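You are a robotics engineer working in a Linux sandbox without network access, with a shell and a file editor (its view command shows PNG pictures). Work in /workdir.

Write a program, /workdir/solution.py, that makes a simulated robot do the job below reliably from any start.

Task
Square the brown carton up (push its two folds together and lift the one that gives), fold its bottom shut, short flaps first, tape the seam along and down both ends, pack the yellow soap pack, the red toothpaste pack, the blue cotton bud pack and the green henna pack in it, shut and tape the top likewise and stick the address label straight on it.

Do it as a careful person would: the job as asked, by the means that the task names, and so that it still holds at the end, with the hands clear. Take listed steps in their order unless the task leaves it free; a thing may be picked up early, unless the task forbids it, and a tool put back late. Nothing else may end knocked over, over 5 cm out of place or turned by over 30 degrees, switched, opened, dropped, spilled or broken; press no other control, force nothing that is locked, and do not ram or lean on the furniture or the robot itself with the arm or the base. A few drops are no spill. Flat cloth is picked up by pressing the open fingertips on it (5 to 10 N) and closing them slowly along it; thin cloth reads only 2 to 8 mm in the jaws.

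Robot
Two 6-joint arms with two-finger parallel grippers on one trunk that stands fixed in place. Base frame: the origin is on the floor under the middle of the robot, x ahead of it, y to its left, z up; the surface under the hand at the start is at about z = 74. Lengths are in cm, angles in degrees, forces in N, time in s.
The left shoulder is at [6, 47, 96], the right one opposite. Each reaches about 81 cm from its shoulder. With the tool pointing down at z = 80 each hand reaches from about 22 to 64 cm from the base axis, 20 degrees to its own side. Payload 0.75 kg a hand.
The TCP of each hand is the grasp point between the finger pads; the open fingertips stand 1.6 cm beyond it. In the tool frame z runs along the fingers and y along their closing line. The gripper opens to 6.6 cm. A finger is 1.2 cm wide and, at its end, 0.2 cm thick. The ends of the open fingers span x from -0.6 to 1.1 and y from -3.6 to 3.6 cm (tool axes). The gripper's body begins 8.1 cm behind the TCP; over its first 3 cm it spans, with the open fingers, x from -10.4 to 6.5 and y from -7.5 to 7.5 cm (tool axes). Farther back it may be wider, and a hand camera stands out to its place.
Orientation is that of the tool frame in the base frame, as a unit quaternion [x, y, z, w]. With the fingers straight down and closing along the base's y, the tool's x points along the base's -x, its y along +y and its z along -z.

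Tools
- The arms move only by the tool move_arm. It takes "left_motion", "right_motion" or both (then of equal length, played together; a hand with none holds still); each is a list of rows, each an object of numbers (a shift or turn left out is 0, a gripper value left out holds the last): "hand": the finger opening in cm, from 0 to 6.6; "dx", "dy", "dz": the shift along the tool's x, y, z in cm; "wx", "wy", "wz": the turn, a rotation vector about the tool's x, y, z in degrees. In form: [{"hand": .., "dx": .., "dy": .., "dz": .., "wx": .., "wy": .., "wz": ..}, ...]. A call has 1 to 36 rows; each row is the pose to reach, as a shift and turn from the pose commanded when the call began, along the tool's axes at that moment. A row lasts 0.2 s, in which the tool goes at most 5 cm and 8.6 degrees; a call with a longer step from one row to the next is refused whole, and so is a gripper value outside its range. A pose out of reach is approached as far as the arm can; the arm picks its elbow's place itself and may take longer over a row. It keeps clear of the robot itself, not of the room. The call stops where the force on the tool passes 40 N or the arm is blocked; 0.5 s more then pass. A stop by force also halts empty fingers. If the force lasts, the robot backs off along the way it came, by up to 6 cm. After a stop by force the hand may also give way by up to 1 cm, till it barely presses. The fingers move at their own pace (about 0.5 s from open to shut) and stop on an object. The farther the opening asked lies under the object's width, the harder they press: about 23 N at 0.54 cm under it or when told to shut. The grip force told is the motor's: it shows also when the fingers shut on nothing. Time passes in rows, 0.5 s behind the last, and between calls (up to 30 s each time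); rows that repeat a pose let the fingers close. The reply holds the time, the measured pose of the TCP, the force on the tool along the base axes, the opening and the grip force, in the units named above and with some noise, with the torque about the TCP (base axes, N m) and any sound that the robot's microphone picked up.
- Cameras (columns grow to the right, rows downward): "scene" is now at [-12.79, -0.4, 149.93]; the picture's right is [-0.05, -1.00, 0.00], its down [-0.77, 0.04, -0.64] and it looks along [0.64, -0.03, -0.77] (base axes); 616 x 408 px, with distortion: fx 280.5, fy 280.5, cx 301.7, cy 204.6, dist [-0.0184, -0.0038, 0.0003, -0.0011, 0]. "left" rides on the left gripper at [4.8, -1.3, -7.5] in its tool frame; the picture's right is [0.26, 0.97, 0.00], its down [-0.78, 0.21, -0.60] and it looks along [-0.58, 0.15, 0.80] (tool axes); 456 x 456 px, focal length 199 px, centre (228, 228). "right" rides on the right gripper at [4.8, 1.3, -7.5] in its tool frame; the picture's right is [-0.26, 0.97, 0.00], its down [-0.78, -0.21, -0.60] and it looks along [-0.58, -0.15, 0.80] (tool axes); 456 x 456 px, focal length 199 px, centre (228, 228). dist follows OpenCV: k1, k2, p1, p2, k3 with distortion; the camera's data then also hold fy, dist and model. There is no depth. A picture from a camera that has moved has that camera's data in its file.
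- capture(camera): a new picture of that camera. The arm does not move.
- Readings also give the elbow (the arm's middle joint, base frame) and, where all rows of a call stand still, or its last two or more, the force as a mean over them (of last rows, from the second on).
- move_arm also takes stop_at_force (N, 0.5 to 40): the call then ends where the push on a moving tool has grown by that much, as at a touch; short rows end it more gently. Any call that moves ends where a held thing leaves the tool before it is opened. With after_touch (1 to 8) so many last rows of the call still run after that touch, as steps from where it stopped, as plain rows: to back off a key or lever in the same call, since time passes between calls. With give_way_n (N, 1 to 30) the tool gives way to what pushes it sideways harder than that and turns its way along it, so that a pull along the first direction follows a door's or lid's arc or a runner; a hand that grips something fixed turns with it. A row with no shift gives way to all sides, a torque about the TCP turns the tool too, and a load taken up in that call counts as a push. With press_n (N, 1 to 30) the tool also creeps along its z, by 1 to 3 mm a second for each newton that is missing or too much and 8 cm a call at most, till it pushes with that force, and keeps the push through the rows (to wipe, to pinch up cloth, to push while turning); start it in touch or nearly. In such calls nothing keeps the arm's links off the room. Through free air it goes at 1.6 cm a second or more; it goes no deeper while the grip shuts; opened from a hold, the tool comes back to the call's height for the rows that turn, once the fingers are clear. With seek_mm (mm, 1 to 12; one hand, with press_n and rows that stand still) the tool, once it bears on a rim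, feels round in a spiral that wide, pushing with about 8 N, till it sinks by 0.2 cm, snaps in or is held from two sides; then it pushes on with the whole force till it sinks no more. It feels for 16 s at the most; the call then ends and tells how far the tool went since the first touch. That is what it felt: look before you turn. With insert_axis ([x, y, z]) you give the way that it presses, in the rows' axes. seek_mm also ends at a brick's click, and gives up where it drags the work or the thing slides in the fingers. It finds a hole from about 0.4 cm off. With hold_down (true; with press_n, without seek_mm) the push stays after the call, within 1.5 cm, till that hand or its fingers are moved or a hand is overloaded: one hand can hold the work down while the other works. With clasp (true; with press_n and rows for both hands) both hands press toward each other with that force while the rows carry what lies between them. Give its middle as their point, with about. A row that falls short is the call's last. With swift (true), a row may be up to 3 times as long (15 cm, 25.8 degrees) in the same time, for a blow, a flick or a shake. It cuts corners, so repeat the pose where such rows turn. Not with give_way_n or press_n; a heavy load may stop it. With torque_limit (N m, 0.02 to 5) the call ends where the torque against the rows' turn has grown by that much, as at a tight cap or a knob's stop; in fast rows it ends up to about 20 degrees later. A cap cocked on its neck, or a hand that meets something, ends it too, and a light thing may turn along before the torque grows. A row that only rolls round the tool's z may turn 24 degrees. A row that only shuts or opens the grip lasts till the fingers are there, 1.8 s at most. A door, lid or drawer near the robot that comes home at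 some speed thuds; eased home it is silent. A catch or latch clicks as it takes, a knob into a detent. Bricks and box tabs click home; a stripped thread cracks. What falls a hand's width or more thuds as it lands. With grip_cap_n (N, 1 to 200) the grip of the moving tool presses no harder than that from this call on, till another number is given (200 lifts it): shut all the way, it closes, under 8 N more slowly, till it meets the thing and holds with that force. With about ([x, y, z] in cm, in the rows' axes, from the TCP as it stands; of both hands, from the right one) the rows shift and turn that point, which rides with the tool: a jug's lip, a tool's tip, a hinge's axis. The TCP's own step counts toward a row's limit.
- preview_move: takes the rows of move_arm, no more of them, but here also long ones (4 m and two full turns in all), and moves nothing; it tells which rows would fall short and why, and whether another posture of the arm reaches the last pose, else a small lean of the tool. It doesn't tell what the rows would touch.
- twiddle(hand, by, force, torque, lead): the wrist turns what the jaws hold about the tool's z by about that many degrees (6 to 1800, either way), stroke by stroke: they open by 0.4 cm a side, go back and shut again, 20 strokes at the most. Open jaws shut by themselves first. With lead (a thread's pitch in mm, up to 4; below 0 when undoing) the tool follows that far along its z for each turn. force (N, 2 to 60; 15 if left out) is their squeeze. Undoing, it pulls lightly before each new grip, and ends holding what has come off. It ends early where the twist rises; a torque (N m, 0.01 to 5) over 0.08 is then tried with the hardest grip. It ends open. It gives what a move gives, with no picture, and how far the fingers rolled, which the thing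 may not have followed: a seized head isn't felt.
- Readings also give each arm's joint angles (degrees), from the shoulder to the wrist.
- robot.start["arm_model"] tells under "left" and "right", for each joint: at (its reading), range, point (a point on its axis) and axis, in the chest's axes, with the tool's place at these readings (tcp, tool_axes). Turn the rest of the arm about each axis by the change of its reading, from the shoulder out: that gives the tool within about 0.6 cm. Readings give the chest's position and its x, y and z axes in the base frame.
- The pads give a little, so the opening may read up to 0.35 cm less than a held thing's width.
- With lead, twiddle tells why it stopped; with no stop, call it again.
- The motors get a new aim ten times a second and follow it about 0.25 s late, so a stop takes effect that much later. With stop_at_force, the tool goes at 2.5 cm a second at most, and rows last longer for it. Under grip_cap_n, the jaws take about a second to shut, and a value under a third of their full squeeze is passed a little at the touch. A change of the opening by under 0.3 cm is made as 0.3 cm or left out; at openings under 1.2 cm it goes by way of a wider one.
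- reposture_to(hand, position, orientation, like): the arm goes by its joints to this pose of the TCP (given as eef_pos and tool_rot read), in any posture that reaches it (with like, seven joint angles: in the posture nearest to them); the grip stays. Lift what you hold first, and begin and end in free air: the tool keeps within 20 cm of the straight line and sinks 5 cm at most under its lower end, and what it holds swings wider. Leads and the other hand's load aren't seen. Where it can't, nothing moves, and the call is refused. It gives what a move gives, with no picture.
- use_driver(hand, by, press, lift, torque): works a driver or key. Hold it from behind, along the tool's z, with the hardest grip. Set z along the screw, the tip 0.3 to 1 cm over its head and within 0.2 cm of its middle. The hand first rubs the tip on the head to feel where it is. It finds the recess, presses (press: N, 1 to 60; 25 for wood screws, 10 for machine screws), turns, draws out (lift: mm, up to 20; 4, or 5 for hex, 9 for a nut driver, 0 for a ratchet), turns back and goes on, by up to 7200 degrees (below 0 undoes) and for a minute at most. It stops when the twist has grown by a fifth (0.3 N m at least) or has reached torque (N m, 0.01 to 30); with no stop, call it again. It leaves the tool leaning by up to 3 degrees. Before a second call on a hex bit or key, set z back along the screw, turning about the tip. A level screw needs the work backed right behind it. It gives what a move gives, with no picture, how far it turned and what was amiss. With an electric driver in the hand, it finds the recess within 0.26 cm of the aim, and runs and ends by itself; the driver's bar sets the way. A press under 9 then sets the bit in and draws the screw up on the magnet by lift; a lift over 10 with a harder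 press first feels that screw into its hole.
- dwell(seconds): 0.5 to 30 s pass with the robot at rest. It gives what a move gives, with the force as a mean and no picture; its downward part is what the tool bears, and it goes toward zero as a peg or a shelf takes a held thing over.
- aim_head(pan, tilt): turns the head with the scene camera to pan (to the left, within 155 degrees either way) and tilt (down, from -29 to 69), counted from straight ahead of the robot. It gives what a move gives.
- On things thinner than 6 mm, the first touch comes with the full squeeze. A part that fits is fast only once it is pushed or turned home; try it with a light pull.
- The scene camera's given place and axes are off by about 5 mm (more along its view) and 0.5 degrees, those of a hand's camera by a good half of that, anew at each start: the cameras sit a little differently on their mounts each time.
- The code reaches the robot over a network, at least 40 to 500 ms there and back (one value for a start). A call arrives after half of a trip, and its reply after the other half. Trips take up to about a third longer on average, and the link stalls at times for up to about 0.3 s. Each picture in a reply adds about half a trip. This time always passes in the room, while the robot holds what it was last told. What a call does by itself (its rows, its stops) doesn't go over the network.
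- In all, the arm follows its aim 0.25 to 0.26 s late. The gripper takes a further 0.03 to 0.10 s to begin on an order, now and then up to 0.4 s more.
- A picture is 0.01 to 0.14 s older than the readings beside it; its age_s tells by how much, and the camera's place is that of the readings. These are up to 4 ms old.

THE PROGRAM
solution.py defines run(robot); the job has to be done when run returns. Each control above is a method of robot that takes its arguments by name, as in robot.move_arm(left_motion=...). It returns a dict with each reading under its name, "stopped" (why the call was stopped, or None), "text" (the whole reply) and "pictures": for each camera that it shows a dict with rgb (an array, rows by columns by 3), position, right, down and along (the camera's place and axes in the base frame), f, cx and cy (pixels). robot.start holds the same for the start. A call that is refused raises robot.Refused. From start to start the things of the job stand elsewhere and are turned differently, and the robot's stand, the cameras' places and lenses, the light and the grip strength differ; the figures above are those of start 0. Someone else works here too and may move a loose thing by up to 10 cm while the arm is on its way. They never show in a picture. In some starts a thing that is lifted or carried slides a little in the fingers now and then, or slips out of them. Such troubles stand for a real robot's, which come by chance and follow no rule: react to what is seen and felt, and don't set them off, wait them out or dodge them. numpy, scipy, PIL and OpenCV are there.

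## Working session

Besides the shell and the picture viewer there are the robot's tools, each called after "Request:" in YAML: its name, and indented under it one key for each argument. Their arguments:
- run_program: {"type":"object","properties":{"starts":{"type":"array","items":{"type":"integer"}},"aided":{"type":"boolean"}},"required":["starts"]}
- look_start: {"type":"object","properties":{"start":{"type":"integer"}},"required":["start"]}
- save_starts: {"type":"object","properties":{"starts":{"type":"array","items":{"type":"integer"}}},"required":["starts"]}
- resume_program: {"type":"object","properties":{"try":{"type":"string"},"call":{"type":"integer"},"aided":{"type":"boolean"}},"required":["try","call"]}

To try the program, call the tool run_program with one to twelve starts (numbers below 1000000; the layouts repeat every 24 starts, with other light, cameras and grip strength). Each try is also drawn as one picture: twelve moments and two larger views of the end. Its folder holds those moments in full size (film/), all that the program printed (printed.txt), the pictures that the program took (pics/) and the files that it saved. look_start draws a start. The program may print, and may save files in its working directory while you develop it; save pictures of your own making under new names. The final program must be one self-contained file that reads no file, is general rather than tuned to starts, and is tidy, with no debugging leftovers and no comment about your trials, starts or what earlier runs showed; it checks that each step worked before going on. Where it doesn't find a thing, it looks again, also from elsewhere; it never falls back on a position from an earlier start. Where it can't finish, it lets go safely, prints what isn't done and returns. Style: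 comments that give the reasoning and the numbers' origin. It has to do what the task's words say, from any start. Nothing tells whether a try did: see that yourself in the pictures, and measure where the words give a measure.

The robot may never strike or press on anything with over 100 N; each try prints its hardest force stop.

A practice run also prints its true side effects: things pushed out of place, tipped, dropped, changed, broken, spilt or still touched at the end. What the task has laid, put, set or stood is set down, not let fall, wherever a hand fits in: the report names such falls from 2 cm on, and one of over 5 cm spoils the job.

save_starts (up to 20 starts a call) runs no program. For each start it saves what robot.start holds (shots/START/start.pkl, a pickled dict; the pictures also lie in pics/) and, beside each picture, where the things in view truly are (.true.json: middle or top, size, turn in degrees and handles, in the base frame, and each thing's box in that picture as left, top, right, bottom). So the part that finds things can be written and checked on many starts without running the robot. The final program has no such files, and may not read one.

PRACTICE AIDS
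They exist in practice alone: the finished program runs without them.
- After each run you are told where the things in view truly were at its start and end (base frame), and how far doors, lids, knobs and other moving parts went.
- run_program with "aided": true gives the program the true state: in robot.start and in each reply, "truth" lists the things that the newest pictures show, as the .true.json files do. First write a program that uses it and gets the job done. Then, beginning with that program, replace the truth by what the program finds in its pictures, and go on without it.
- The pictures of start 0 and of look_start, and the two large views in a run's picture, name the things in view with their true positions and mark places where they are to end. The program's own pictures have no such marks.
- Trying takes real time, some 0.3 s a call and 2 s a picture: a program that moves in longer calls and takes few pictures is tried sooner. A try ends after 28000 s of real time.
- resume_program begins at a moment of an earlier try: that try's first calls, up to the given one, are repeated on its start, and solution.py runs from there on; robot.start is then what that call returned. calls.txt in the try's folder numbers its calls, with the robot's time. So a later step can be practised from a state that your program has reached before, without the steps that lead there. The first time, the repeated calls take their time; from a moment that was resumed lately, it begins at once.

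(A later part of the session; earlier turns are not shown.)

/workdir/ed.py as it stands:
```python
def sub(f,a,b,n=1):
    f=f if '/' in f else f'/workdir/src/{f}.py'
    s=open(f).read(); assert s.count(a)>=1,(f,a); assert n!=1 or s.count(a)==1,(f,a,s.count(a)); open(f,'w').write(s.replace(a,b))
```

View /workdir/v/t.png

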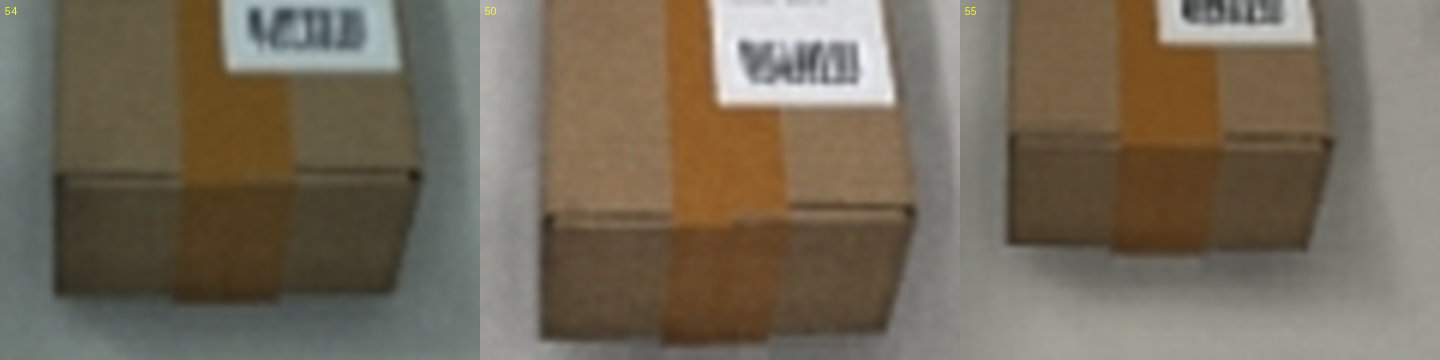

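```bash
cd /workdir && grep -n "PINCH" src/*.py && cat fin.sh && wc -l src/*.py && ls runs | tail -5
```

```text
src/job.py:17:PINCH = (1.2, 0.6, 0.6)
src/job.py:431:            start, goal, pinch = self.box, self.box.but(**self.tape_place), PINCH[attempt]
src/job.py:539:                self.fold_top_short_flaps(PINCH[attempt])
#!/bin/bash
cd /workdir; cat src/head.py src/core.py src/model.py src/eyes.py src/job.py src/run.py > solution.py; python3 -m py_compile solution.py
   306 src/core.py
    71 src/dbg.py
   148 src/dev.py
   489 src/eyes.py
     8 src/head.py
   943 src/job.py
    98 src/model.py
    14 src/run.py
  2077 total
089_start49
089_start50
089_start52
089_start54
089_start55
```

```bash
cd /workdir && diff -r src_088 src | head -120
```

```text
diff -r src_088/job.py src/job.py
14a15,17
> # The jaws' opening on a short flap and its wall, for each try. The first lets the flap spring back to just
> # under level, the others to 14 degrees under; from 4 degrees over level on, the long flaps would jam on its edges.
> PINCH = (1.2, 0.6, 0.6)
426,427c429
<         """Pinches each short flap flat against its wall, and slides the carton to the taping place in that
<         grip. The flaps then spring back to under level; any higher, the long ones would jam on their edges."""
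---
>         """Pinches each short flap toward its wall, and slides the carton to the taping place in that grip."""
429c431
<             start, goal = self.box, self.box.but(**self.tape_place)
---
>             start, goal, pinch = self.box, self.box.but(**self.tape_place), PINCH[attempt]
431c433
<             way = together([hands(k, 0, -2.2, 0.6) for k in np.linspace(0, 1, 8)])
---
>             way = together([hands(k, 0, -2.2, pinch) for k in np.linspace(0, 1, 8)])
435c437
<             self.go(hold=2, **hands(0, 0, -2.2, 0.6))
---
>             self.go(hold=2, **hands(0, 0, -2.2, pinch))
440c442
<             self.look(goal.but(flaps=(106, 106, 0, 0)), NEAR, FAR)
---
>             self.look(goal.but(flaps=(96, 96, 0, 0)), NEAR, FAR)
502c504
<     def fold_top_short_flaps(self):
---
>     def fold_top_short_flaps(self, pinch):
520c522
<         self.jaws("right", 0.6)
---
>         self.jaws("right", pinch)
522,523c524,525
<         # Wall and flap together are 0.7 cm thick.
<         pinched = self.arms.opening("right") < 1.3
---
>         # The flap's spring holds the jaws back by up to 0.2 cm.
>         pinched = self.arms.opening("right") < pinch + 0.5
537c539
<                 self.fold_top_short_flaps()
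---
>                 self.fold_top_short_flaps(PINCH[attempt])
```

```bash
cd /workdir && sed -n 1,60p src/job.py && sed -n 420,560p src/job.py
```

```text
# ---------------------------------------------------------------- the job

TIP = vec(0.25, 0, 1.6)              # the middle of the fingers' ends, in the tool frame
NO_FORCE = vec(0, 0, 0)
STIFFNESS = vec(50, 260, 230, 60, 150, 10)      # of the joints in N m/rad, from their lag under known loads
PARK = {side: (vec(40, 46 * SIDE[side], 104), aim(0, 65)) for side in SIDE}    # clear of the scene camera's view
GUN_GRIP = vec(-4.3, -1.56, -0.3)    # leaves 0.7 cm between the fingertips and the roll
NEAREST = 35.2                       # nearer than this, the camera under the hand on the gun meets the robot's platform
END = LENGTH / 2 + CARD + 1.5        # from the carton's middle to the roller's on an end wall
# For the left hand: the fingers' azimuth, dip and roll, and the camera's distance. They turn all joints widely.
VIEWPOINTS = ((-90, 40, 135, 28), (-70, 25, 180, 28), (-110, 55, 0, 28), (-45, 70, 45, 28), (-45, 70, -90, 22))
OWN_FLAP = {"left": LEFT, "right": RIGHT}
# The jaws' opening on a short flap and its wall, for each try. The first lets the flap spring back to just
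# under level, the others to 14 degrees under; from 4 degrees over level on, the long flaps would jam on its edges.
PINCH = (1.2, 0.6, 0.6)


def crease_torque(angle, rest):
    """N cm that bend a long flap from its rest to that angle: friction, then a spring that yields after 27 degrees."""
    return 6 + 1.2 * min(angle - rest, 0.28 * angle + 19.4)


def together(steps):
    """A list of {side: pose} as {side: list of poses}."""
    return {side: [step[side] for step in steps] for side in steps[0]}


def within_reach(side, points, R, axis, most=45, spare=3.0):
    """R turned about the axis by the least angle that brings all fingertip points well within reach."""
    def to_spare(deg):
        Q = turn(axis, deg) @ R
        return min(arm_postures(side, p - Q @ TIP, Q)[1] for p in points)
    angles = sorted(range(-most, most + 1), key=abs)
    return turn(axis, next((a for a in angles if to_spare(a) >= spare), None) or
                (0 if to_spare(0) >= spare else max(angles, key=to_spare))) @ R


def upturned_heading(yaw, poses):
    """With the hand upside down and pointing straight away from its shoulder, the right wrist is at its stop.
    Gives the heading nearest to yaw, and right of it, at which poses(heading) leave the wrist 8 degrees."""
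    return next((h for h in yaw - np.arange(20)
                 if all(-167 < arm_postures("right", *pose[:2])[0][0][3] < 0 for pose in poses(h))), yaw - 20)


def pencil_grip(centre, yaw):
    """The right hand's pose on the handle of a lying gun, and its heading: the nearest to the gun's that it can take."""
    grip = centre + turn(UP, yaw) @ GUN_GRIP
    toward = upturned_heading(yaw, lambda h: [(grip, aim(h, 48, 180))])
    return grip, aim(toward, 48, 180), toward


def gun_axes(along, pitch):
    """The gun's axes when it is drawn toward that azimuth, its handle raised by pitch ahead of the roller."""
    d = heading(along)
    x, y = -cos(pitch) * d - sin(pitch) * UP, -sin(pitch) * d + cos(pitch) * UP
    return np.column_stack([x, y, np.cross(x, y)])


        the middle, so that its camera fits between the long flaps, and leans toward its own shoulder."""
        R = turn(box.u, -SIDE[side] * lean) @ frame_zy(-UP, -box.u)
        point = box.centre - SIDE[side] * (11.2 + out) * box.u + (RIM_SHORT + height) * UP + 2.4 * box.n
        return self.touch(side, point, R, grip=grip)

    # Out from the wall and up from its rim: the inner finger sweeps the flap in and then down.
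    SWEEP = ((5.5, 5), (2, 4.6), (0, 3), (-0.3, 0.5), (0, -2.2))

    def fold_bottom_short_flaps(self):
        """Pinches each short flap toward its wall, and slides the carton to the taping place in that grip."""
        def step(attempt):
            start, goal, pinch = self.box, self.box.but(**self.tape_place), PINCH[attempt]
            hands = lambda k, *how: {side: self.straddle(start.between(goal, k), side, *how) for side in SIDE}
            way = together([hands(k, 0, -2.2, pinch) for k in np.linspace(0, 1, 8)])
            self.travel(then=way, **hands(0, 7, 9, 6.6))
            self.confirm()
            self.go(step=1, **together([hands(0, out, height, 6.6) for out, height in self.SWEEP]))
            self.go(hold=2, **hands(0, 0, -2.2, pinch))
            self.go(step=1, swing=4, hold=10, **way)
            self.go(step=1.5, **together([hands(1, 0, -2.2, grip) for grip in (2, 4, 6)] + [hands(1, 0, 2.5, 6, 10)]))
            self.go(**hands(1, 1, 12, 6, 32))
            self.park()
            self.look(goal.but(flaps=(96, 96, 0, 0)), NEAR, FAR)
        self.attempts("folding the short flaps", lambda: min(self.box.flaps[:2]) > 80, step)

    def shift_to(self, place):
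        """Slides the carton to that place, clasped by its long walls. The right hand is open, and its two
        fingers set the carton's direction."""
        def step(attempt):
            start, goal = self.box, self.box.but(**place)
            overhang = FLAP * sin(max(0, -min(start.flaps[2:])))
            # Low, to pass under flaps that are spread; else steep, so that the hand camera clears the gun.
            height, dips = (1.3, (28, 38)) if overhang > 2 else (0 if start.stance == INVERTED else 2.3, (40, 30, 58))

            def hands(k, force, gap=0.0, lift=0.0):
                box = start.between(goal, k)
                middle, out = box.centre + (height + lift) * UP, (8.25 + gap) * box.n
                return dict(left=self.touch("left", middle + out, aim(box.yaw - 60, min(dip, 33)), -force * box.n, 0),
                            right=self.touch("right", middle - out, aim(box.yaw + 90, dip), force * box.n, 6.6))
            for dip in (*dips, dips[0]):
                way = together([hands(k, 8) for k in np.linspace(0, 1, 7)])
                if ease("right", way["right"] + [hands(k, 0, 3.5, 8)["right"] for k in (1, 0)]) > 10:
                    break
            self.travel(then=way, **hands(0, 0, 3.5 + overhang, 11 + 4 * (start.stance == INVERTED)))
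            self.confirm()
            self.go(**together([hands(0, 0, 3 + overhang), hands(0, 0, 2.5)]))
            self.go(step=1, **hands(0, 8))
            self.go(step=1.5, swing=4, **way)
            self.go(step=1, **hands(1, 0, 3))
            self.go(**together([hands(1, 0, 3 + overhang, 1), hands(1, 0, 3.5 + overhang, 12)]))
            self.park()
            self.look(goal)
        self.attempts("moving the carton", lambda: self.box.near(self.box.but(**place), 2.5, 6), step)

    def on_long_flap(self, side, angle, push=1.0, gap=0.0):
        """Closed fingers near the edge of the long flap on the hand's own side, with that share of the
        push that the crease needs."""
        box = self.box
        rest = box.flaps[OWN_FLAP[side]]
        angle = max(angle, rest)
        point, normal = box.on_flap(OWN_FLAP[side], angle, 5.8)
        if box.stance == UPRIGHT and side == "right":
            # In line with where the left hand holds the carton, or it would swing round that point.
            point = point - 4 * box.u
        R = aim(box.yaw - 90 * SIDE[side] + (25 if side == "left" else 5), np.interp(angle, (-50, 0, 90), (20, 30, 42)))
        # A fingertip is 1.7 cm wide, so its corner touches first.
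        return self.touch(side, point + (gap + 0.85 * abs(R[:, 0] @ normal)) * normal, R,
                          -push * crease_torque(angle, rest) / 5.8 * normal, 0)

    def fold_long_flaps(self, *sides):
        """Comes at the flaps from the side, under them if they are spread, and keeps them pressed flat.
        The carton slides more easily than a flap folds, so one alone needs the other hand pressing it down."""
        near = {side: self.on_long_flap(side, -90, 0, 1.2) for side in sides}
        back = lambda out, up: {side: (p + out * SIDE[side] * self.box.n + up * UP, R, 0) for side, (p, R, _) in near.items()}
        first = min(self.box.flaps[OWN_FLAP[side]] for side in sides)
        way = together([{side: self.on_long_flap(side, angle, push) for side in sides}
                        for angle, push in ((first, 1), (-35, 1), (-18, 1), (0, 1), (15, 1), (30, 1), (50, 0.9), (70, 0.7), (90, 0.9))
                        if angle >= first])
        self.travel(then=way, **back(5, 10))
        if len(sides) == 2:
            self.confirm()
        self.go(**together([back(4, 0), near]))
        self.go(step=1, **way)

    def fold_top_short_flaps(self, pinch):
        """The packs leave room to overbend the far flap only. The left hand keeps the near one down
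        on the packs, which also keeps the carton still, until a long flap lies over it."""
        box = self.box
        # The left hand is turned so that its body stays 3 cm clear of where the right flap's corner will pass.
        R = aim(box.yaw - 18, 45)

        def on_near_flap(angle, radius, force, gap=0.0):
            point, normal = box.on_flap(NEAR, angle, radius)
            return self.touch("left", point + 2.7 * box.n + (gap + 0.85 * abs(R[:, 0] @ normal)) * normal, R, -force * normal, 0)
        far_hand = lambda *how: self.straddle(box, "right", *how, lean=12)
        self.travel(left=on_near_flap(0, 9, 0, 5), right=far_hand(6, 9, 6.6))
        self.confirm()
        self.go(left=on_near_flap(0, 5.5, 0, 2), right=far_hand(*self.SWEEP[0], 6.6))
        # The right hand only braces the carton until the left one bears on the packs.
        self.go(step=1, left=[on_near_flap(*how) for how in ((30, 5.5, 4), (60, 5.5, 4), (90, 5.2, 5), (106, 5, 22))],
                right=[far_hand(2.6, 4.6, 6.6), far_hand(2.6, 4.6, 6.6), far_hand(3.2, 4.8, 6.6)])
        self.go(step=1, right=[far_hand(out, height, 6.6) for out, height in self.SWEEP[1:]])
        self.jaws("right", pinch)
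        self.arms.wait(5)
        # The flap's spring holds the jaws back by up to 0.2 cm.
        pinched = self.arms.opening("right") < pinch + 0.5
        self.go(step=1.5, right=[far_hand(0, -2.2, grip) for grip in (2, 4, 6)] + [far_hand(0, 4, 6), far_hand(0, 10, 6)])
        if not pinched:
            raise Trouble("a pack is in the far flap's way")

    def shut(self):
        """Folds the long flaps over the short ones. They spring half open again, less so after 15 s flat."""
        def step(attempt):
            self.shift_to(self.tape_place)
            short_open = self.box.stance == UPRIGHT and min(self.box.flaps[:2]) < 78
            if short_open:
                self.spread_long_flaps()
            box = self.box
            if short_open:
                self.fold_top_short_flaps(PINCH[attempt])
                self.fold_long_flaps("right")
                self.go(step=1, right=self.on_long_flap("right", 90, 2.1))
                self.go(step=1.5, left=self.off("left", 2.5 * UP - 1.5 * box.u, 5 * UP - 6 * box.u, 14 * UP - 6 * box.u + 3 * box.n))
                self.fold_long_flaps("left")
            else:
                self.fold_long_flaps(*SIDE)
            self.arms.wait(12)
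            self.box = box.but(flaps=(90, 90, 0, 0))
            self.go(step=1.5, **together([{side: self.on_long_flap(side, *how) for side in SIDE} for how in ((75, 0.3), (50, 0, 1.5))]))
            self.go(**{side: self.shifted(side, 5 * UP + 7 * s * box.n) for side, s in SIDE.items()})
            self.park()
            self.look(box.but(flaps=(95, 95, 54, 54)), LEFT, RIGHT)
        # From 35 degrees on, a flap's edge lies between the open fingers that are to press it down.
        self.attempts("folding the long flaps", lambda: min(self.box.flaps[2:]) > 35, step)

    def hold_flaps(self, press):
        """The left hand presses the flaps shut at the near end, one finger on each."""
        box = self.box

        def hand(aside, lift, force, grip):
            return self.touch("left", box.top - 6.5 * box.u + aside * box.n + (0.6 + lift) * UP, aim(box.yaw, 45), -force * UP, grip)
```

```bash
cd /workdir && python3 - <<'E'
from ed import sub
sub('job','PINCH = (1.2, 0.6, 0.6)','PINCH = (1.1, 0.6, 0.6)')
E
./fin.sh && rm -rf src_090 && cp -r src src_090 && grep -n -i -E "truth|pickle|open\(|\.save|imwrite|np\.load|/workdir|debug|start[0-9]" solution.py; wc -l solution.py
```

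```text
1858 solution.py
```

Request:
run_program:
  starts: [124,125,126,127,128,129,130,131,132,133,134,135]

```text
start 124: the program ran to its end; ended at 940 s after 435 calls; force stops 0; side effects: none; picture: runs/090_start124/film.png
truly, at the start (base frame, cm): yellow soap pack middle [41.5, 26.0, 76.4], turned -2.0 degrees; brown carton inside top [43.0, 6.0, 81.8], turned -102.0 degrees; red toothpaste pack middle [44.0, 35.0, 76.4], turned -2.0 degrees; blue cotton bud pack middle [59.2, 34.6, 76.6], turned -2.0 degrees; green henna pack middle [56.5, 25.6, 76.5], turned -2.0 degrees; address label middle [56.2, -45.8, 82.3], turned -82.0 degrees; brown carton back bottom flap middle [35.6, -7.8, 75.1], turned to 0.0 degrees (shut 90.0, open 0.0); brown carton left bottom flap middle [39.7, 10.2, 74.8], turned to 0.0 degrees (shut 90.0, open 0.0); brown carton front bottom flap middle [38.7, 6.9, 74.2], turned to 0.0 degrees (shut 90.0, open 0.0); brown carton back wall middle [44.1, -9.6, 75.1], turned to 178.0 degrees (shut 90.0, open 0.0); beige parts board middle [50.1, 29.8, 74.4], turned -92.0 degrees; brown carton left wall middle [47.8, 8.6, 74.8], turned to 2.0 degrees (shut 90.0, open 0.0); brown carton back top flap middle [52.6, -11.3, 75.1], turned to 0.0 degrees (shut 90.0, open 0.0); brown carton left top flap middle [55.9, 6.9, 74.8], turned to 0.0 degrees (shut 90.0, open 0.0); brown carton front top flap middle [55.6, 3.4, 74.2], turned to 0.0 degrees (shut 90.0, open 0.0)
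truly, at the end (base frame, cm): brown carton middle [42.6, -15.7, 79.0], turned 179.0 degrees; yellow soap pack middle [40.7, -5.0, 76.2], turned -6.0 degrees; red toothpaste pack middle [40.4, -11.6, 76.3], turned -2.0 degrees; blue cotton bud pack middle [42.3, -3.4, 79.5], turned -5.0 degrees; green henna pack middle [40.4, -11.3, 79.6], turned -2.0 degrees; address label middle [43.5, -11.5, 84.0], turned -91.0 degrees; red tape gun middle [51.0, -33.7, 77.7], turned 7.0 degrees; black parts board middle [51.7, -39.3, 74.4], turned -82.0 degrees; label feeder middle [58.8, -45.4, 78.5], turned -82.0 degrees; brown carton front top flap middle [42.7, -11.9, 83.8], turned to 90.3 degrees (shut 90.0, open 0.0); beige parts board middle [50.1, 29.8, 74.4], turned -92.0 degrees; brown carton right top flap middle [35.1, -7.8, 83.4], turned to 90.0 degrees (shut 90.0, open 0.0); brown carton left top flap middle [49.8, -8.2, 83.2], turned to 93.1 degrees (shut 90.0, open 0.0); brown carton front bottom flap middle [42.7, -11.9, 74.2], turned to 90.0 degrees (shut 90.0, open 0.0); brown carton back top flap middle [42.2, -4.1, 83.8], turned to 90.2 degrees (shut 90.0, open 0.0); brown carton right wall middle [31.3, -7.9, 79.0], turned to 88.0 degrees (shut 90.0, open 0.0)
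truly, parts that move: brown carton back bottom flap turns from 90 (shut) to 0 (open) degrees: 0 at the start, 0 to 90.6 on the way, 90 at the end; brown carton left bottom flap turns from 90 (shut) to 0 (open) degrees: 0 at the start, 0 to 156.6 on the way, 89.7 at the end; brown carton front bottom flap turns from 90 (shut) to 0 (open) degrees: 0 at the start, 0 to 90.5 on the way, 90 at the end; brown carton back wall turns from 90 (shut) to 0 (open) degrees: 178 at the start, 45 to 178 on the way, 92 at the end; brown carton left wall turns from 90 (shut) to 0 (open) degrees: 2 at the start, 2 to 135 on the way, 88 at the end; brown carton back top flap turns from 90 (shut) to 0 (open) degrees: 0 at the start, -105.2 to 90.4 on the way, 90.2 at the end; brown carton left top flap turns from 90 (shut) to 0 (open) degrees: 0 at the start, 0 to 155.3 on the way, 93.1 at the end; brown carton front top flap turns from 90 (shut) to 0 (open) degrees: 0 at the start, -100.1 to 90.7 on the way, 90.3 at the end
The carton is packed, taped and labelled.

start 125: the program ran to its end; ended at 1138 s after 483 calls; force stops 0; side effects: none; picture: runs/090_start125/film.png
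truly, at the start (base frame, cm): brown carton middle [45.8, 5.7, 74.2], turned -76.0 degrees; yellow soap pack middle [42.7, 26.1, 76.4], turned 0.0 degrees; brown carton inside top [41.8, 4.7, 81.8], turned -76.0 degrees; red toothpaste pack middle [45.1, 35.1, 76.4], turned 0.0 degrees; blue cotton bud pack middle [60.3, 35.0, 76.6], turned 0.0 degrees; green henna pack middle [57.7, 26.0, 76.5], turned 0.0 degrees; address label middle [55.3, -46.7, 82.3], turned -85.0 degrees; brown carton back bottom flap middle [41.1, -11.0, 75.1], turned to 0.0 degrees (shut 90.0, open 0.0); brown carton front bottom flap middle [37.5, 3.6, 74.2], turned to 0.0 degrees (shut 90.0, open 0.0); brown carton back wall middle [49.5, -8.9, 75.1], turned to 178.0 degrees (shut 90.0, open 0.0); brown carton left bottom flap middle [37.0, 7.1, 74.8], turned to 0.0 degrees (shut 90.0, open 0.0); brown carton left wall middle [45.0, 9.1, 74.8], turned to 2.0 degrees (shut 90.0, open 0.0); beige parts board middle [51.3, 30.0, 74.4], turned -90.0 degrees; brown carton back top flap middle [57.8, -6.8, 75.1], turned to 0.0 degrees (shut 90.0, open 0.0); brown carton front top flap middle [54.2, 7.8, 74.2], turned to 0.0 degrees (shut 90.0, open 0.0); brown carton left top flap middle [53.0, 11.1, 74.8], turned to 0.0 degrees (shut 90.0, open 0.0)
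truly, at the end (base frame, cm): brown carton middle [42.5, -15.1, 79.0], turned -180.0 degrees; yellow soap pack middle [40.2, -4.4, 76.2], turned -6.0 degrees; brown carton inside top [42.5, -7.4, 74.8], turned -180.0 degrees; red toothpaste pack middle [40.1, -10.7, 76.3], turned 0.0 degrees; blue cotton bud pack middle [40.9, -2.8, 79.6], turned -5.0 degrees; green henna pack middle [40.0, -10.5, 79.6], turned 0.0 degrees; address label middle [43.0, -10.9, 84.0], turned -90.0 degrees; red tape gun middle [50.7, -33.7, 77.7], turned 4.0 degrees; black parts board middle [51.2, -40.1, 74.4], turned -85.0 degrees; label feeder middle [57.9, -46.5, 78.5], turned -85.0 degrees; brown carton front top flap middle [42.5, -11.3, 83.8], turned to 90.3 degrees (shut 90.0, open 0.0); brown carton right top flap middle [35.0, -7.3, 83.4], turned to 90.0 degrees (shut 90.0, open 0.0); brown carton left top flap middle [49.7, -7.4, 83.3], turned to 92.0 degrees (shut 90.0, open 0.0); beige parts board middle [51.3, 30.0, 74.4], turned -90.0 degrees; brown carton front bottom flap middle [42.5, -11.3, 74.2], turned to 90.0 degrees (shut 90.0, open 0.0); brown carton back top flap middle [42.2, -3.5, 83.8], turned to 90.2 degrees (shut 90.0, open 0.0)
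truly, parts that move: brown carton back bottom flap turns from 90 (shut) to 0 (open) degrees: 0 at the start, 0 to 90.8 on the way, 90 at the end; brown carton front bottom flap turns from 90 (shut) to 0 (open) degrees: 0 at the start, 0 to 90.7 on the way, 90 at the end; brown carton back wall turns from 90 (shut) to 0 (open) degrees: 178 at the start, 45 to 178 on the way, 91.1 at the end; brown carton left bottom flap turns from 90 (shut) to 0 (open) degrees: 0 at the start, 0 to 156.5 on the way, 89.7 at the end; brown carton left wall turns from 90 (shut) to 0 (open) degrees: 2 at the start, 2 to 135 on the way, 88.9 at the end; brown carton back top flap turns from 90 (shut) to 0 (open) degrees: 0 at the start, -102.6 to 90.7 on the way, 90.2 at the end; brown carton front top flap turns from 90 (shut) to 0 (open) degrees: 0 at the start, -98.6 to 91.2 on the way, 90.3 at the end; brown carton left top flap turns from 90 (shut) to 0 (open) degrees: 0 at the start, 0 to 154.4 on the way, 92 at the end
taping: the tape gun is not in the hand
The carton is packed, taped and labelled.

start 126: the program ran to its end; ended at 996 s after 431 calls; force stops 0; side effects: none; picture: runs/090_start126/film.png
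truly, at the start (base frame, cm): brown carton middle [42.7, 2.2, 74.2], turned -83.0 degrees; yellow soap pack middle [35.3, 21.8, 76.4], turned 0.0 degrees; brown carton inside top [38.5, 1.6, 81.8], turned -83.0 degrees; red toothpaste pack middle [37.6, 30.8, 76.4], turned 0.0 degrees; blue cotton bud pack middle [52.8, 30.8, 76.6], turned 0.0 degrees; green henna pack middle [50.3, 21.8, 76.5], turned 0.0 degrees; address label middle [46.1, -46.7, 82.3], turned -90.0 degrees; brown carton back bottom flap middle [36.0, -13.8, 75.1], turned to 0.0 degrees (shut 90.0, open 0.0); brown carton front bottom flap middle [34.1, 1.1, 74.2], turned to 0.0 degrees (shut 90.0, open 0.0); brown carton left bottom flap middle [34.1, 4.6, 74.8], turned to 0.0 degrees (shut 90.0, open 0.0); brown carton back wall middle [44.6, -12.7, 75.1], turned to 178.0 degrees (shut 90.0, open 0.0); brown carton left wall middle [42.2, 5.6, 74.8], turned to 2.0 degrees (shut 90.0, open 0.0); brown carton back top flap middle [53.2, -11.6, 75.1], turned to 0.0 degrees (shut 90.0, open 0.0); brown carton front top flap middle [51.2, 3.3, 74.2], turned to 0.0 degrees (shut 90.0, open 0.0); brown carton left top flap middle [50.4, 6.7, 74.8], turned to 0.0 degrees (shut 90.0, open 0.0); beige parts board middle [43.8, 25.8, 74.4], turned -90.0 degrees
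truly, at the end (base frame, cm): brown carton middle [42.6, -15.3, 79.0], turned 179.0 degrees; yellow soap pack middle [40.2, -4.4, 76.2], turned -4.0 degrees; red toothpaste pack middle [40.3, -11.2, 76.3], turned 0.0 degrees; blue cotton bud pack middle [41.3, -3.0, 79.6], turned -6.0 degrees; green henna pack middle [40.2, -10.9, 79.6], turned -1.0 degrees; address label middle [42.5, -10.8, 84.0], turned -90.0 degrees; red tape gun middle [43.7, -32.3, 77.7], turned 0.0 degrees; label feeder middle [48.7, -46.7, 78.5], turned -90.0 degrees; black parts board middle [42.6, -39.7, 74.4], turned -90.0 degrees; brown carton front top flap middle [42.6, -11.5, 83.8], turned to 90.3 degrees (shut 90.0, open 0.0); brown carton right top flap middle [35.3, -7.4, 83.4], turned to 90.0 degrees (shut 90.0, open 0.0); brown carton left top flap middle [50.0, -7.8, 83.4], turned to 90.6 degrees (shut 90.0, open 0.0); beige parts board middle [43.8, 25.8, 74.4], turned -90.0 degrees; brown carton front bottom flap middle [42.6, -11.5, 74.2], turned to 90.0 degrees (shut 90.0, open 0.0); yellow t-shirt middle [66.9, 46.2, 77.4], its own corners (two of the hem, then the upper outer ends) [[62.9, 44.0, 74.5], [66.6, 43.8, 74.6], [73.2, 38.3, 74.5], [66.7, 52.3, 77.8]], the middle of its top edge [71.5, 48.5, 74.6], 19% lying open; brown carton back top flap middle [42.6, -3.8, 83.8], turned to 90.1 degrees (shut 90.0, open 0.0)
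truly, parts that move: brown carton back bottom flap turns from 90 (shut) to 0 (open) degrees: 0 at the start, 0 to 90.7 on the way, 90 at the end; brown carton front bottom flap turns from 90 (shut) to 0 (open) degrees: 0 at the start, 0 to 90.6 on the way, 90 at the end; brown carton left bottom flap turns from 90 (shut) to 0 (open) degrees: 0 at the start, 0 to 154.7 on the way, 89.7 at the end; brown carton back wall turns from 90 (shut) to 0 (open) degrees: 178 at the start, 45 to 178 on the way, 90.7 at the end; brown carton left wall turns from 90 (shut) to 0 (open) degrees: 2 at the start, 2 to 135 on the way, 89.3 at the end; brown carton back top flap turns from 90 (shut) to 0 (open) degrees: 0 at the start, -101.3 to 90.8 on the way, 90.1 at the end; brown carton front top flap turns from 90 (shut) to 0 (open) degrees: 0 at the start, -100.3 to 91.4 on the way, 90.3 at the end; brown carton left top flap turns from 90 (shut) to 0 (open) degrees: 0 at the start, 0 to 158.4 on the way, 90.6 at the end
The carton is packed, taped and labelled.

start 127: the program ran to its end; ended at 920 s after 423 calls; force stops 0; side effects: none; picture: runs/090_start127/film.png
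truly, at the start (base frame, cm): brown carton middle [41.3, 0.5, 74.2], turned -74.0 degrees; yellow soap pack middle [35.3, 21.8, 76.4], turned 0.0 degrees; brown carton inside top [37.2, -0.7, 81.8], turned -74.0 degrees; red toothpaste pack middle [37.6, 30.8, 76.4], turned 0.0 degrees; blue cotton bud pack middle [52.8, 30.8, 76.6], turned 0.0 degrees; green henna pack middle [50.3, 21.8, 76.5], turned 0.0 degrees; address label middle [48.2, -48.1, 82.3], turned -88.0 degrees; brown carton front bottom flap middle [33.0, -1.9, 74.2], turned to 0.0 degrees (shut 90.0, open 0.0); brown carton back bottom flap middle [37.1, -16.3, 75.1], turned to 0.0 degrees (shut 90.0, open 0.0); brown carton left bottom flap middle [32.4, 1.6, 74.8], turned to 0.0 degrees (shut 90.0, open 0.0); brown carton left wall middle [40.3, 3.9, 74.8], turned to 2.0 degrees (shut 90.0, open 0.0); brown carton back wall middle [45.4, -13.9, 75.1], turned to 178.0 degrees (shut 90.0, open 0.0); beige parts board middle [43.8, 25.8, 74.4], turned -90.0 degrees; brown carton left top flap middle [48.2, 6.1, 74.8], turned to 0.0 degrees (shut 90.0, open 0.0); brown carton front top flap middle [49.6, 2.9, 74.2], turned to 0.0 degrees (shut 90.0, open 0.0); brown carton back top flap middle [53.7, -11.5, 75.1], turned to 0.0 degrees (shut 90.0, open 0.0)
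truly, at the end (base frame, cm): brown carton middle [42.8, -16.1, 79.0], turned 180.0 degrees; yellow soap pack middle [41.2, -5.3, 76.2], turned -10.0 degrees; brown carton inside top [42.9, -8.4, 74.8], turned 180.0 degrees; red toothpaste pack middle [39.9, -11.9, 76.3], turned -1.0 degrees; blue cotton bud pack middle [40.9, -3.7, 79.6], turned -5.0 degrees; green henna pack middle [40.2, -11.7, 79.6], turned -2.0 degrees; address label middle [43.5, -11.8, 84.0], turned -90.0 degrees; red tape gun middle [44.7, -34.9, 77.7], turned 2.0 degrees; label feeder middle [50.8, -48.0, 78.5], turned -88.0 degrees; black parts board middle [44.4, -41.3, 74.4], turned -88.0 degrees; brown carton front top flap middle [42.8, -12.2, 83.8], turned to 90.3 degrees (shut 90.0, open 0.0); brown carton right top flap middle [35.3, -8.3, 83.4], turned to 90.0 degrees (shut 90.0, open 0.0); beige parts board middle [43.8, 25.8, 74.4], turned -90.0 degrees; brown carton left top flap middle [50.0, -8.5, 83.3], turned to 91.0 degrees (shut 90.0, open 0.0); yellow t-shirt middle [66.9, 46.2, 77.4], its own corners (two of the hem, then the upper outer ends) [[62.9, 44.1, 74.5], [66.6, 43.9, 74.6], [73.2, 38.3, 74.5], [66.7, 52.3, 77.8]], the middle of its top edge [71.5, 48.5, 74.6], 19% lying open; brown carton front bottom flap middle [42.8, -12.2, 74.2], turned to 90.0 degrees (shut 90.0, open 0.0)
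truly, parts that move: brown carton front bottom flap turns from 90 (shut) to 0 (open) degrees: 0 at the start, 0 to 90.6 on the way, 90 at the end; brown carton back bottom flap turns from 90 (shut) to 0 (open) degrees: 0 at the start, 0 to 90.7 on the way, 90 at the end; brown carton left bottom flap turns from 90 (shut) to 0 (open) degrees: 0 at the start, 0 to 158.2 on the way, 89.7 at the end; brown carton left wall turns from 90 (shut) to 0 (open) degrees: 2 at the start, 2 to 135 on the way, 88.6 at the end; brown carton back wall turns from 90 (shut) to 0 (open) degrees: 178 at the start, 45 to 178 on the way, 91.4 at the end; brown carton left top flap turns from 90 (shut) to 0 (open) degrees: 0 at the start, 0 to 152.3 on the way, 91 at the end; brown carton front top flap turns from 90 (shut) to 0 (open) degrees: 0 at the start, -99.5 to 90.8 on the way, 90.3 at the end; brown carton back top flap turns from 90 (shut) to 0 (open) degrees: 0 at the start, -97.7 to 90.5 on the way, 90.2 at the end
The carton is packed, taped and labelled.

start 128: the program ran to its end; ended at 916 s after 440 calls; force stops 0; side effects: none; picture: runs/090_start128/film.png
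truly, at the start (base frame, cm): brown carton middle [46.0, 2.0, 74.2], turned -93.0 degrees; yellow soap pack middle [35.3, 21.8, 76.4], turned 0.0 degrees; brown carton inside top [41.8, 2.2, 81.8], turned -93.0 degrees; red toothpaste pack middle [37.6, 30.8, 76.4], turned 0.0 degrees; blue cotton bud pack middle [52.8, 30.8, 76.6], turned 0.0 degrees; green henna pack middle [50.3, 21.8, 76.5], turned 0.0 degrees; address label middle [46.4, -48.4, 82.3], turned -90.0 degrees; brown carton back bottom flap middle [36.7, -12.6, 75.1], turned to 0.0 degrees (shut 90.0, open 0.0); beige parts board middle [43.8, 25.8, 74.4], turned -90.0 degrees; brown carton back wall middle [45.3, -13.0, 75.1], turned to 178.0 degrees (shut 90.0, open 0.0); brown carton front bottom flap middle [37.4, 2.4, 74.2], turned to 0.0 degrees (shut 90.0, open 0.0); brown carton left bottom flap middle [37.9, 5.9, 74.8], turned to 0.0 degrees (shut 90.0, open 0.0); brown carton left wall middle [46.1, 5.5, 74.8], turned to 2.0 degrees (shut 90.0, open 0.0); brown carton back top flap middle [53.9, -13.4, 75.1], turned to 0.0 degrees (shut 90.0, open 0.0); brown carton front top flap middle [54.6, 1.6, 74.2], turned to 0.0 degrees (shut 90.0, open 0.0); brown carton left top flap middle [54.4, 5.1, 74.8], turned to 0.0 degrees (shut 90.0, open 0.0)
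truly, at the end (base frame, cm): brown carton middle [42.6, -16.0, 79.0], turned 178.0 degrees; yellow soap pack middle [40.7, -5.2, 76.2], turned -4.0 degrees; red toothpaste pack middle [40.5, -11.7, 76.3], turned -4.0 degrees; blue cotton bud pack middle [41.4, -4.8, 79.6], turned -1.0 degrees; green henna pack middle [40.6, -11.7, 79.6], turned -4.0 degrees; address label middle [43.5, -11.6, 84.0], turned -92.0 degrees; red tape gun middle [43.5, -34.5, 77.7], turned -1.0 degrees; label feeder middle [49.0, -48.4, 78.5], turned -90.0 degrees; black parts board middle [42.8, -41.4, 74.4], turned -90.0 degrees; brown carton front top flap middle [42.7, -12.2, 83.8], turned to 90.3 degrees (shut 90.0, open 0.0); brown carton right top flap middle [35.3, -8.0, 83.4], turned to 90.0 degrees (shut 90.0, open 0.0); brown carton left top flap middle [50.0, -8.6, 83.2], turned to 93.9 degrees (shut 90.0, open 0.0); beige parts board middle [43.8, 25.8, 74.4], turned -90.0 degrees; brown carton front bottom flap middle [42.7, -12.2, 74.2], turned to 90.0 degrees (shut 90.0, open 0.0); yellow t-shirt middle [66.9, 46.3, 77.4], its own corners (two of the hem, then the upper outer ends) [[62.9, 44.1, 74.5], [66.6, 43.9, 74.6], [73.2, 38.3, 74.5], [66.8, 52.4, 77.9]], the middle of its top edge [71.5, 48.6, 74.6], 19% lying open; white wash tub middle [66.8, 45.1, 78.0], turned -90.0 degrees
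truly, parts that move: brown carton back bottom flap turns from 90 (shut) to 0 (open) degrees: 0 at the start, 0 to 90.7 on the way, 90 at the end; brown carton back wall turns from 90 (shut) to 0 (open) degrees: 178 at the start, 45 to 178 on the way, 91.4 at the end; brown carton front bottom flap turns from 90 (shut) to 0 (open) degrees: 0 at the start, 0 to 90.5 on the way, 90 at the end; brown carton left bottom flap turns from 90 (shut) to 0 (open) degrees: 0 at the start, 0 to 158.8 on the way, 89.7 at the end; brown carton left wall turns from 90 (shut) to 0 (open) degrees: 2 at the start, 2 to 135 on the way, 88.6 at the end; brown carton back top flap turns from 90 (shut) to 0 (open) degrees: 0 at the start, -101.4 to 90.6 on the way, 90.2 at the end; brown carton front top flap turns from 90 (shut) to 0 (open) degrees: 0 at the start, -96.9 to 91 on the way, 90.3 at the end; brown carton left top flap turns from 90 (shut) to 0 (open) degrees: 0 at the start, 0 to 157.9 on the way, 93.9 at the end
The carton is packed, taped and labelled.

start 129: the program ran to its end; ended at 910 s after 425 calls; force stops 0; side effects: none; picture: runs/090_start129/film.png
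truly, at the start (base frame, cm): brown carton middle [44.8, 6.8, 74.2], turned -91.0 degrees; yellow soap pack middle [40.3, 26.8, 76.4], turned 0.0 degrees; brown carton inside top [40.6, 6.9, 81.8], turned -91.0 degrees; red toothpaste pack middle [42.6, 35.8, 76.4], turned 0.0 degrees; blue cotton bud pack middle [57.8, 35.8, 76.6], turned 0.0 degrees; green henna pack middle [55.3, 26.8, 76.5], turned 0.0 degrees; address label middle [52.7, -47.1, 82.3], turned -99.0 degrees; beige parts board middle [48.8, 30.8, 74.4], turned -90.0 degrees; brown carton left bottom flap middle [36.6, 10.5, 74.8], turned to 0.0 degrees (shut 90.0, open 0.0); brown carton left wall middle [44.9, 10.3, 74.8], turned to 2.0 degrees (shut 90.0, open 0.0); brown carton front bottom flap middle [36.1, 7.0, 74.2], turned to 0.0 degrees (shut 90.0, open 0.0); brown carton back bottom flap middle [35.8, -7.9, 75.1], turned to 0.0 degrees (shut 90.0, open 0.0); brown carton left top flap middle [53.1, 10.1, 74.8], turned to 0.0 degrees (shut 90.0, open 0.0); brown carton front top flap middle [53.4, 6.6, 74.2], turned to 0.0 degrees (shut 90.0, open 0.0); brown carton back wall middle [44.4, -8.2, 75.1], turned to 178.0 degrees (shut 90.0, open 0.0); brown carton back top flap middle [53.0, -8.4, 75.1], turned to 0.0 degrees (shut 90.0, open 0.0)
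truly, at the end (base frame, cm): brown carton middle [42.3, -15.4, 79.0], turned -180.0 degrees; yellow soap pack middle [39.8, -4.4, 76.2], turned -1.0 degrees; red toothpaste pack middle [39.6, -11.2, 76.3], turned 1.0 degrees; blue cotton bud pack middle [40.1, -3.5, 79.6], turned -3.0 degrees; green henna pack middle [39.6, -11.1, 79.6], turned -1.0 degrees; address label middle [42.2, -10.6, 84.0], turned -90.0 degrees; red tape gun middle [51.3, -33.4, 77.7], turned -13.0 degrees; label feeder middle [55.3, -47.6, 78.5], turned -99.0 degrees; black parts board middle [50.4, -39.7, 74.4], turned -99.0 degrees; brown carton front top flap middle [42.2, -11.6, 83.8], turned to 90.3 degrees (shut 90.0, open 0.0); beige parts board middle [48.8, 30.8, 74.4], turned -90.0 degrees; brown carton right top flap middle [34.6, -7.7, 83.4], turned to 90.0 degrees (shut 90.0, open 0.0); brown carton left top flap middle [49.4, -7.8, 83.1], turned to 94.2 degrees (shut 90.0, open 0.0); brown carton front bottom flap middle [42.2, -11.6, 74.2], turned to 90.0 degrees (shut 90.0, open 0.0); brown carton back top flap middle [41.8, -3.8, 83.8], turned to 90.1 degrees (shut 90.0, open 0.0); brown carton right wall middle [30.8, -7.8, 79.0], turned to 88.3 degrees (shut 90.0, open 0.0)
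truly, parts that move: brown carton left bottom flap turns from 90 (shut) to 0 (open) degrees: 0 at the start, 0 to 158.6 on the way, 89.7 at the end; brown carton left wall turns from 90 (shut) to 0 (open) degrees: 2 at the start, 2 to 135 on the way, 88.3 at the end; brown carton front bottom flap turns from 90 (shut) to 0 (open) degrees: 0 at the start, 0 to 90.5 on the way, 90 at the end; brown carton back bottom flap turns from 90 (shut) to 0 (open) degrees: 0 at the start, 0 to 90.7 on the way, 90 at the end; brown carton left top flap turns from 90 (shut) to 0 (open) degrees: 0 at the start, 0 to 157.9 on the way, 94.2 at the end; brown carton front top flap turns from 90 (shut) to 0 (open) degrees: 0 at the start, -98 to 91 on the way, 90.3 at the end; brown carton back wall turns from 90 (shut) to 0 (open) degrees: 178 at the start, 45 to 178 on the way, 91.7 at the end; brown carton back top flap turns from 90 (shut) to 0 (open) degrees: 0 at the start, -102.4 to 90.6 on the way, 90.1 at the end
The carton is packed, taped and labelled.

start 130: the program ran to its end; ended at 983 s after 440 calls; force stops 0; side effects: none; picture: runs/090_start130/film.png
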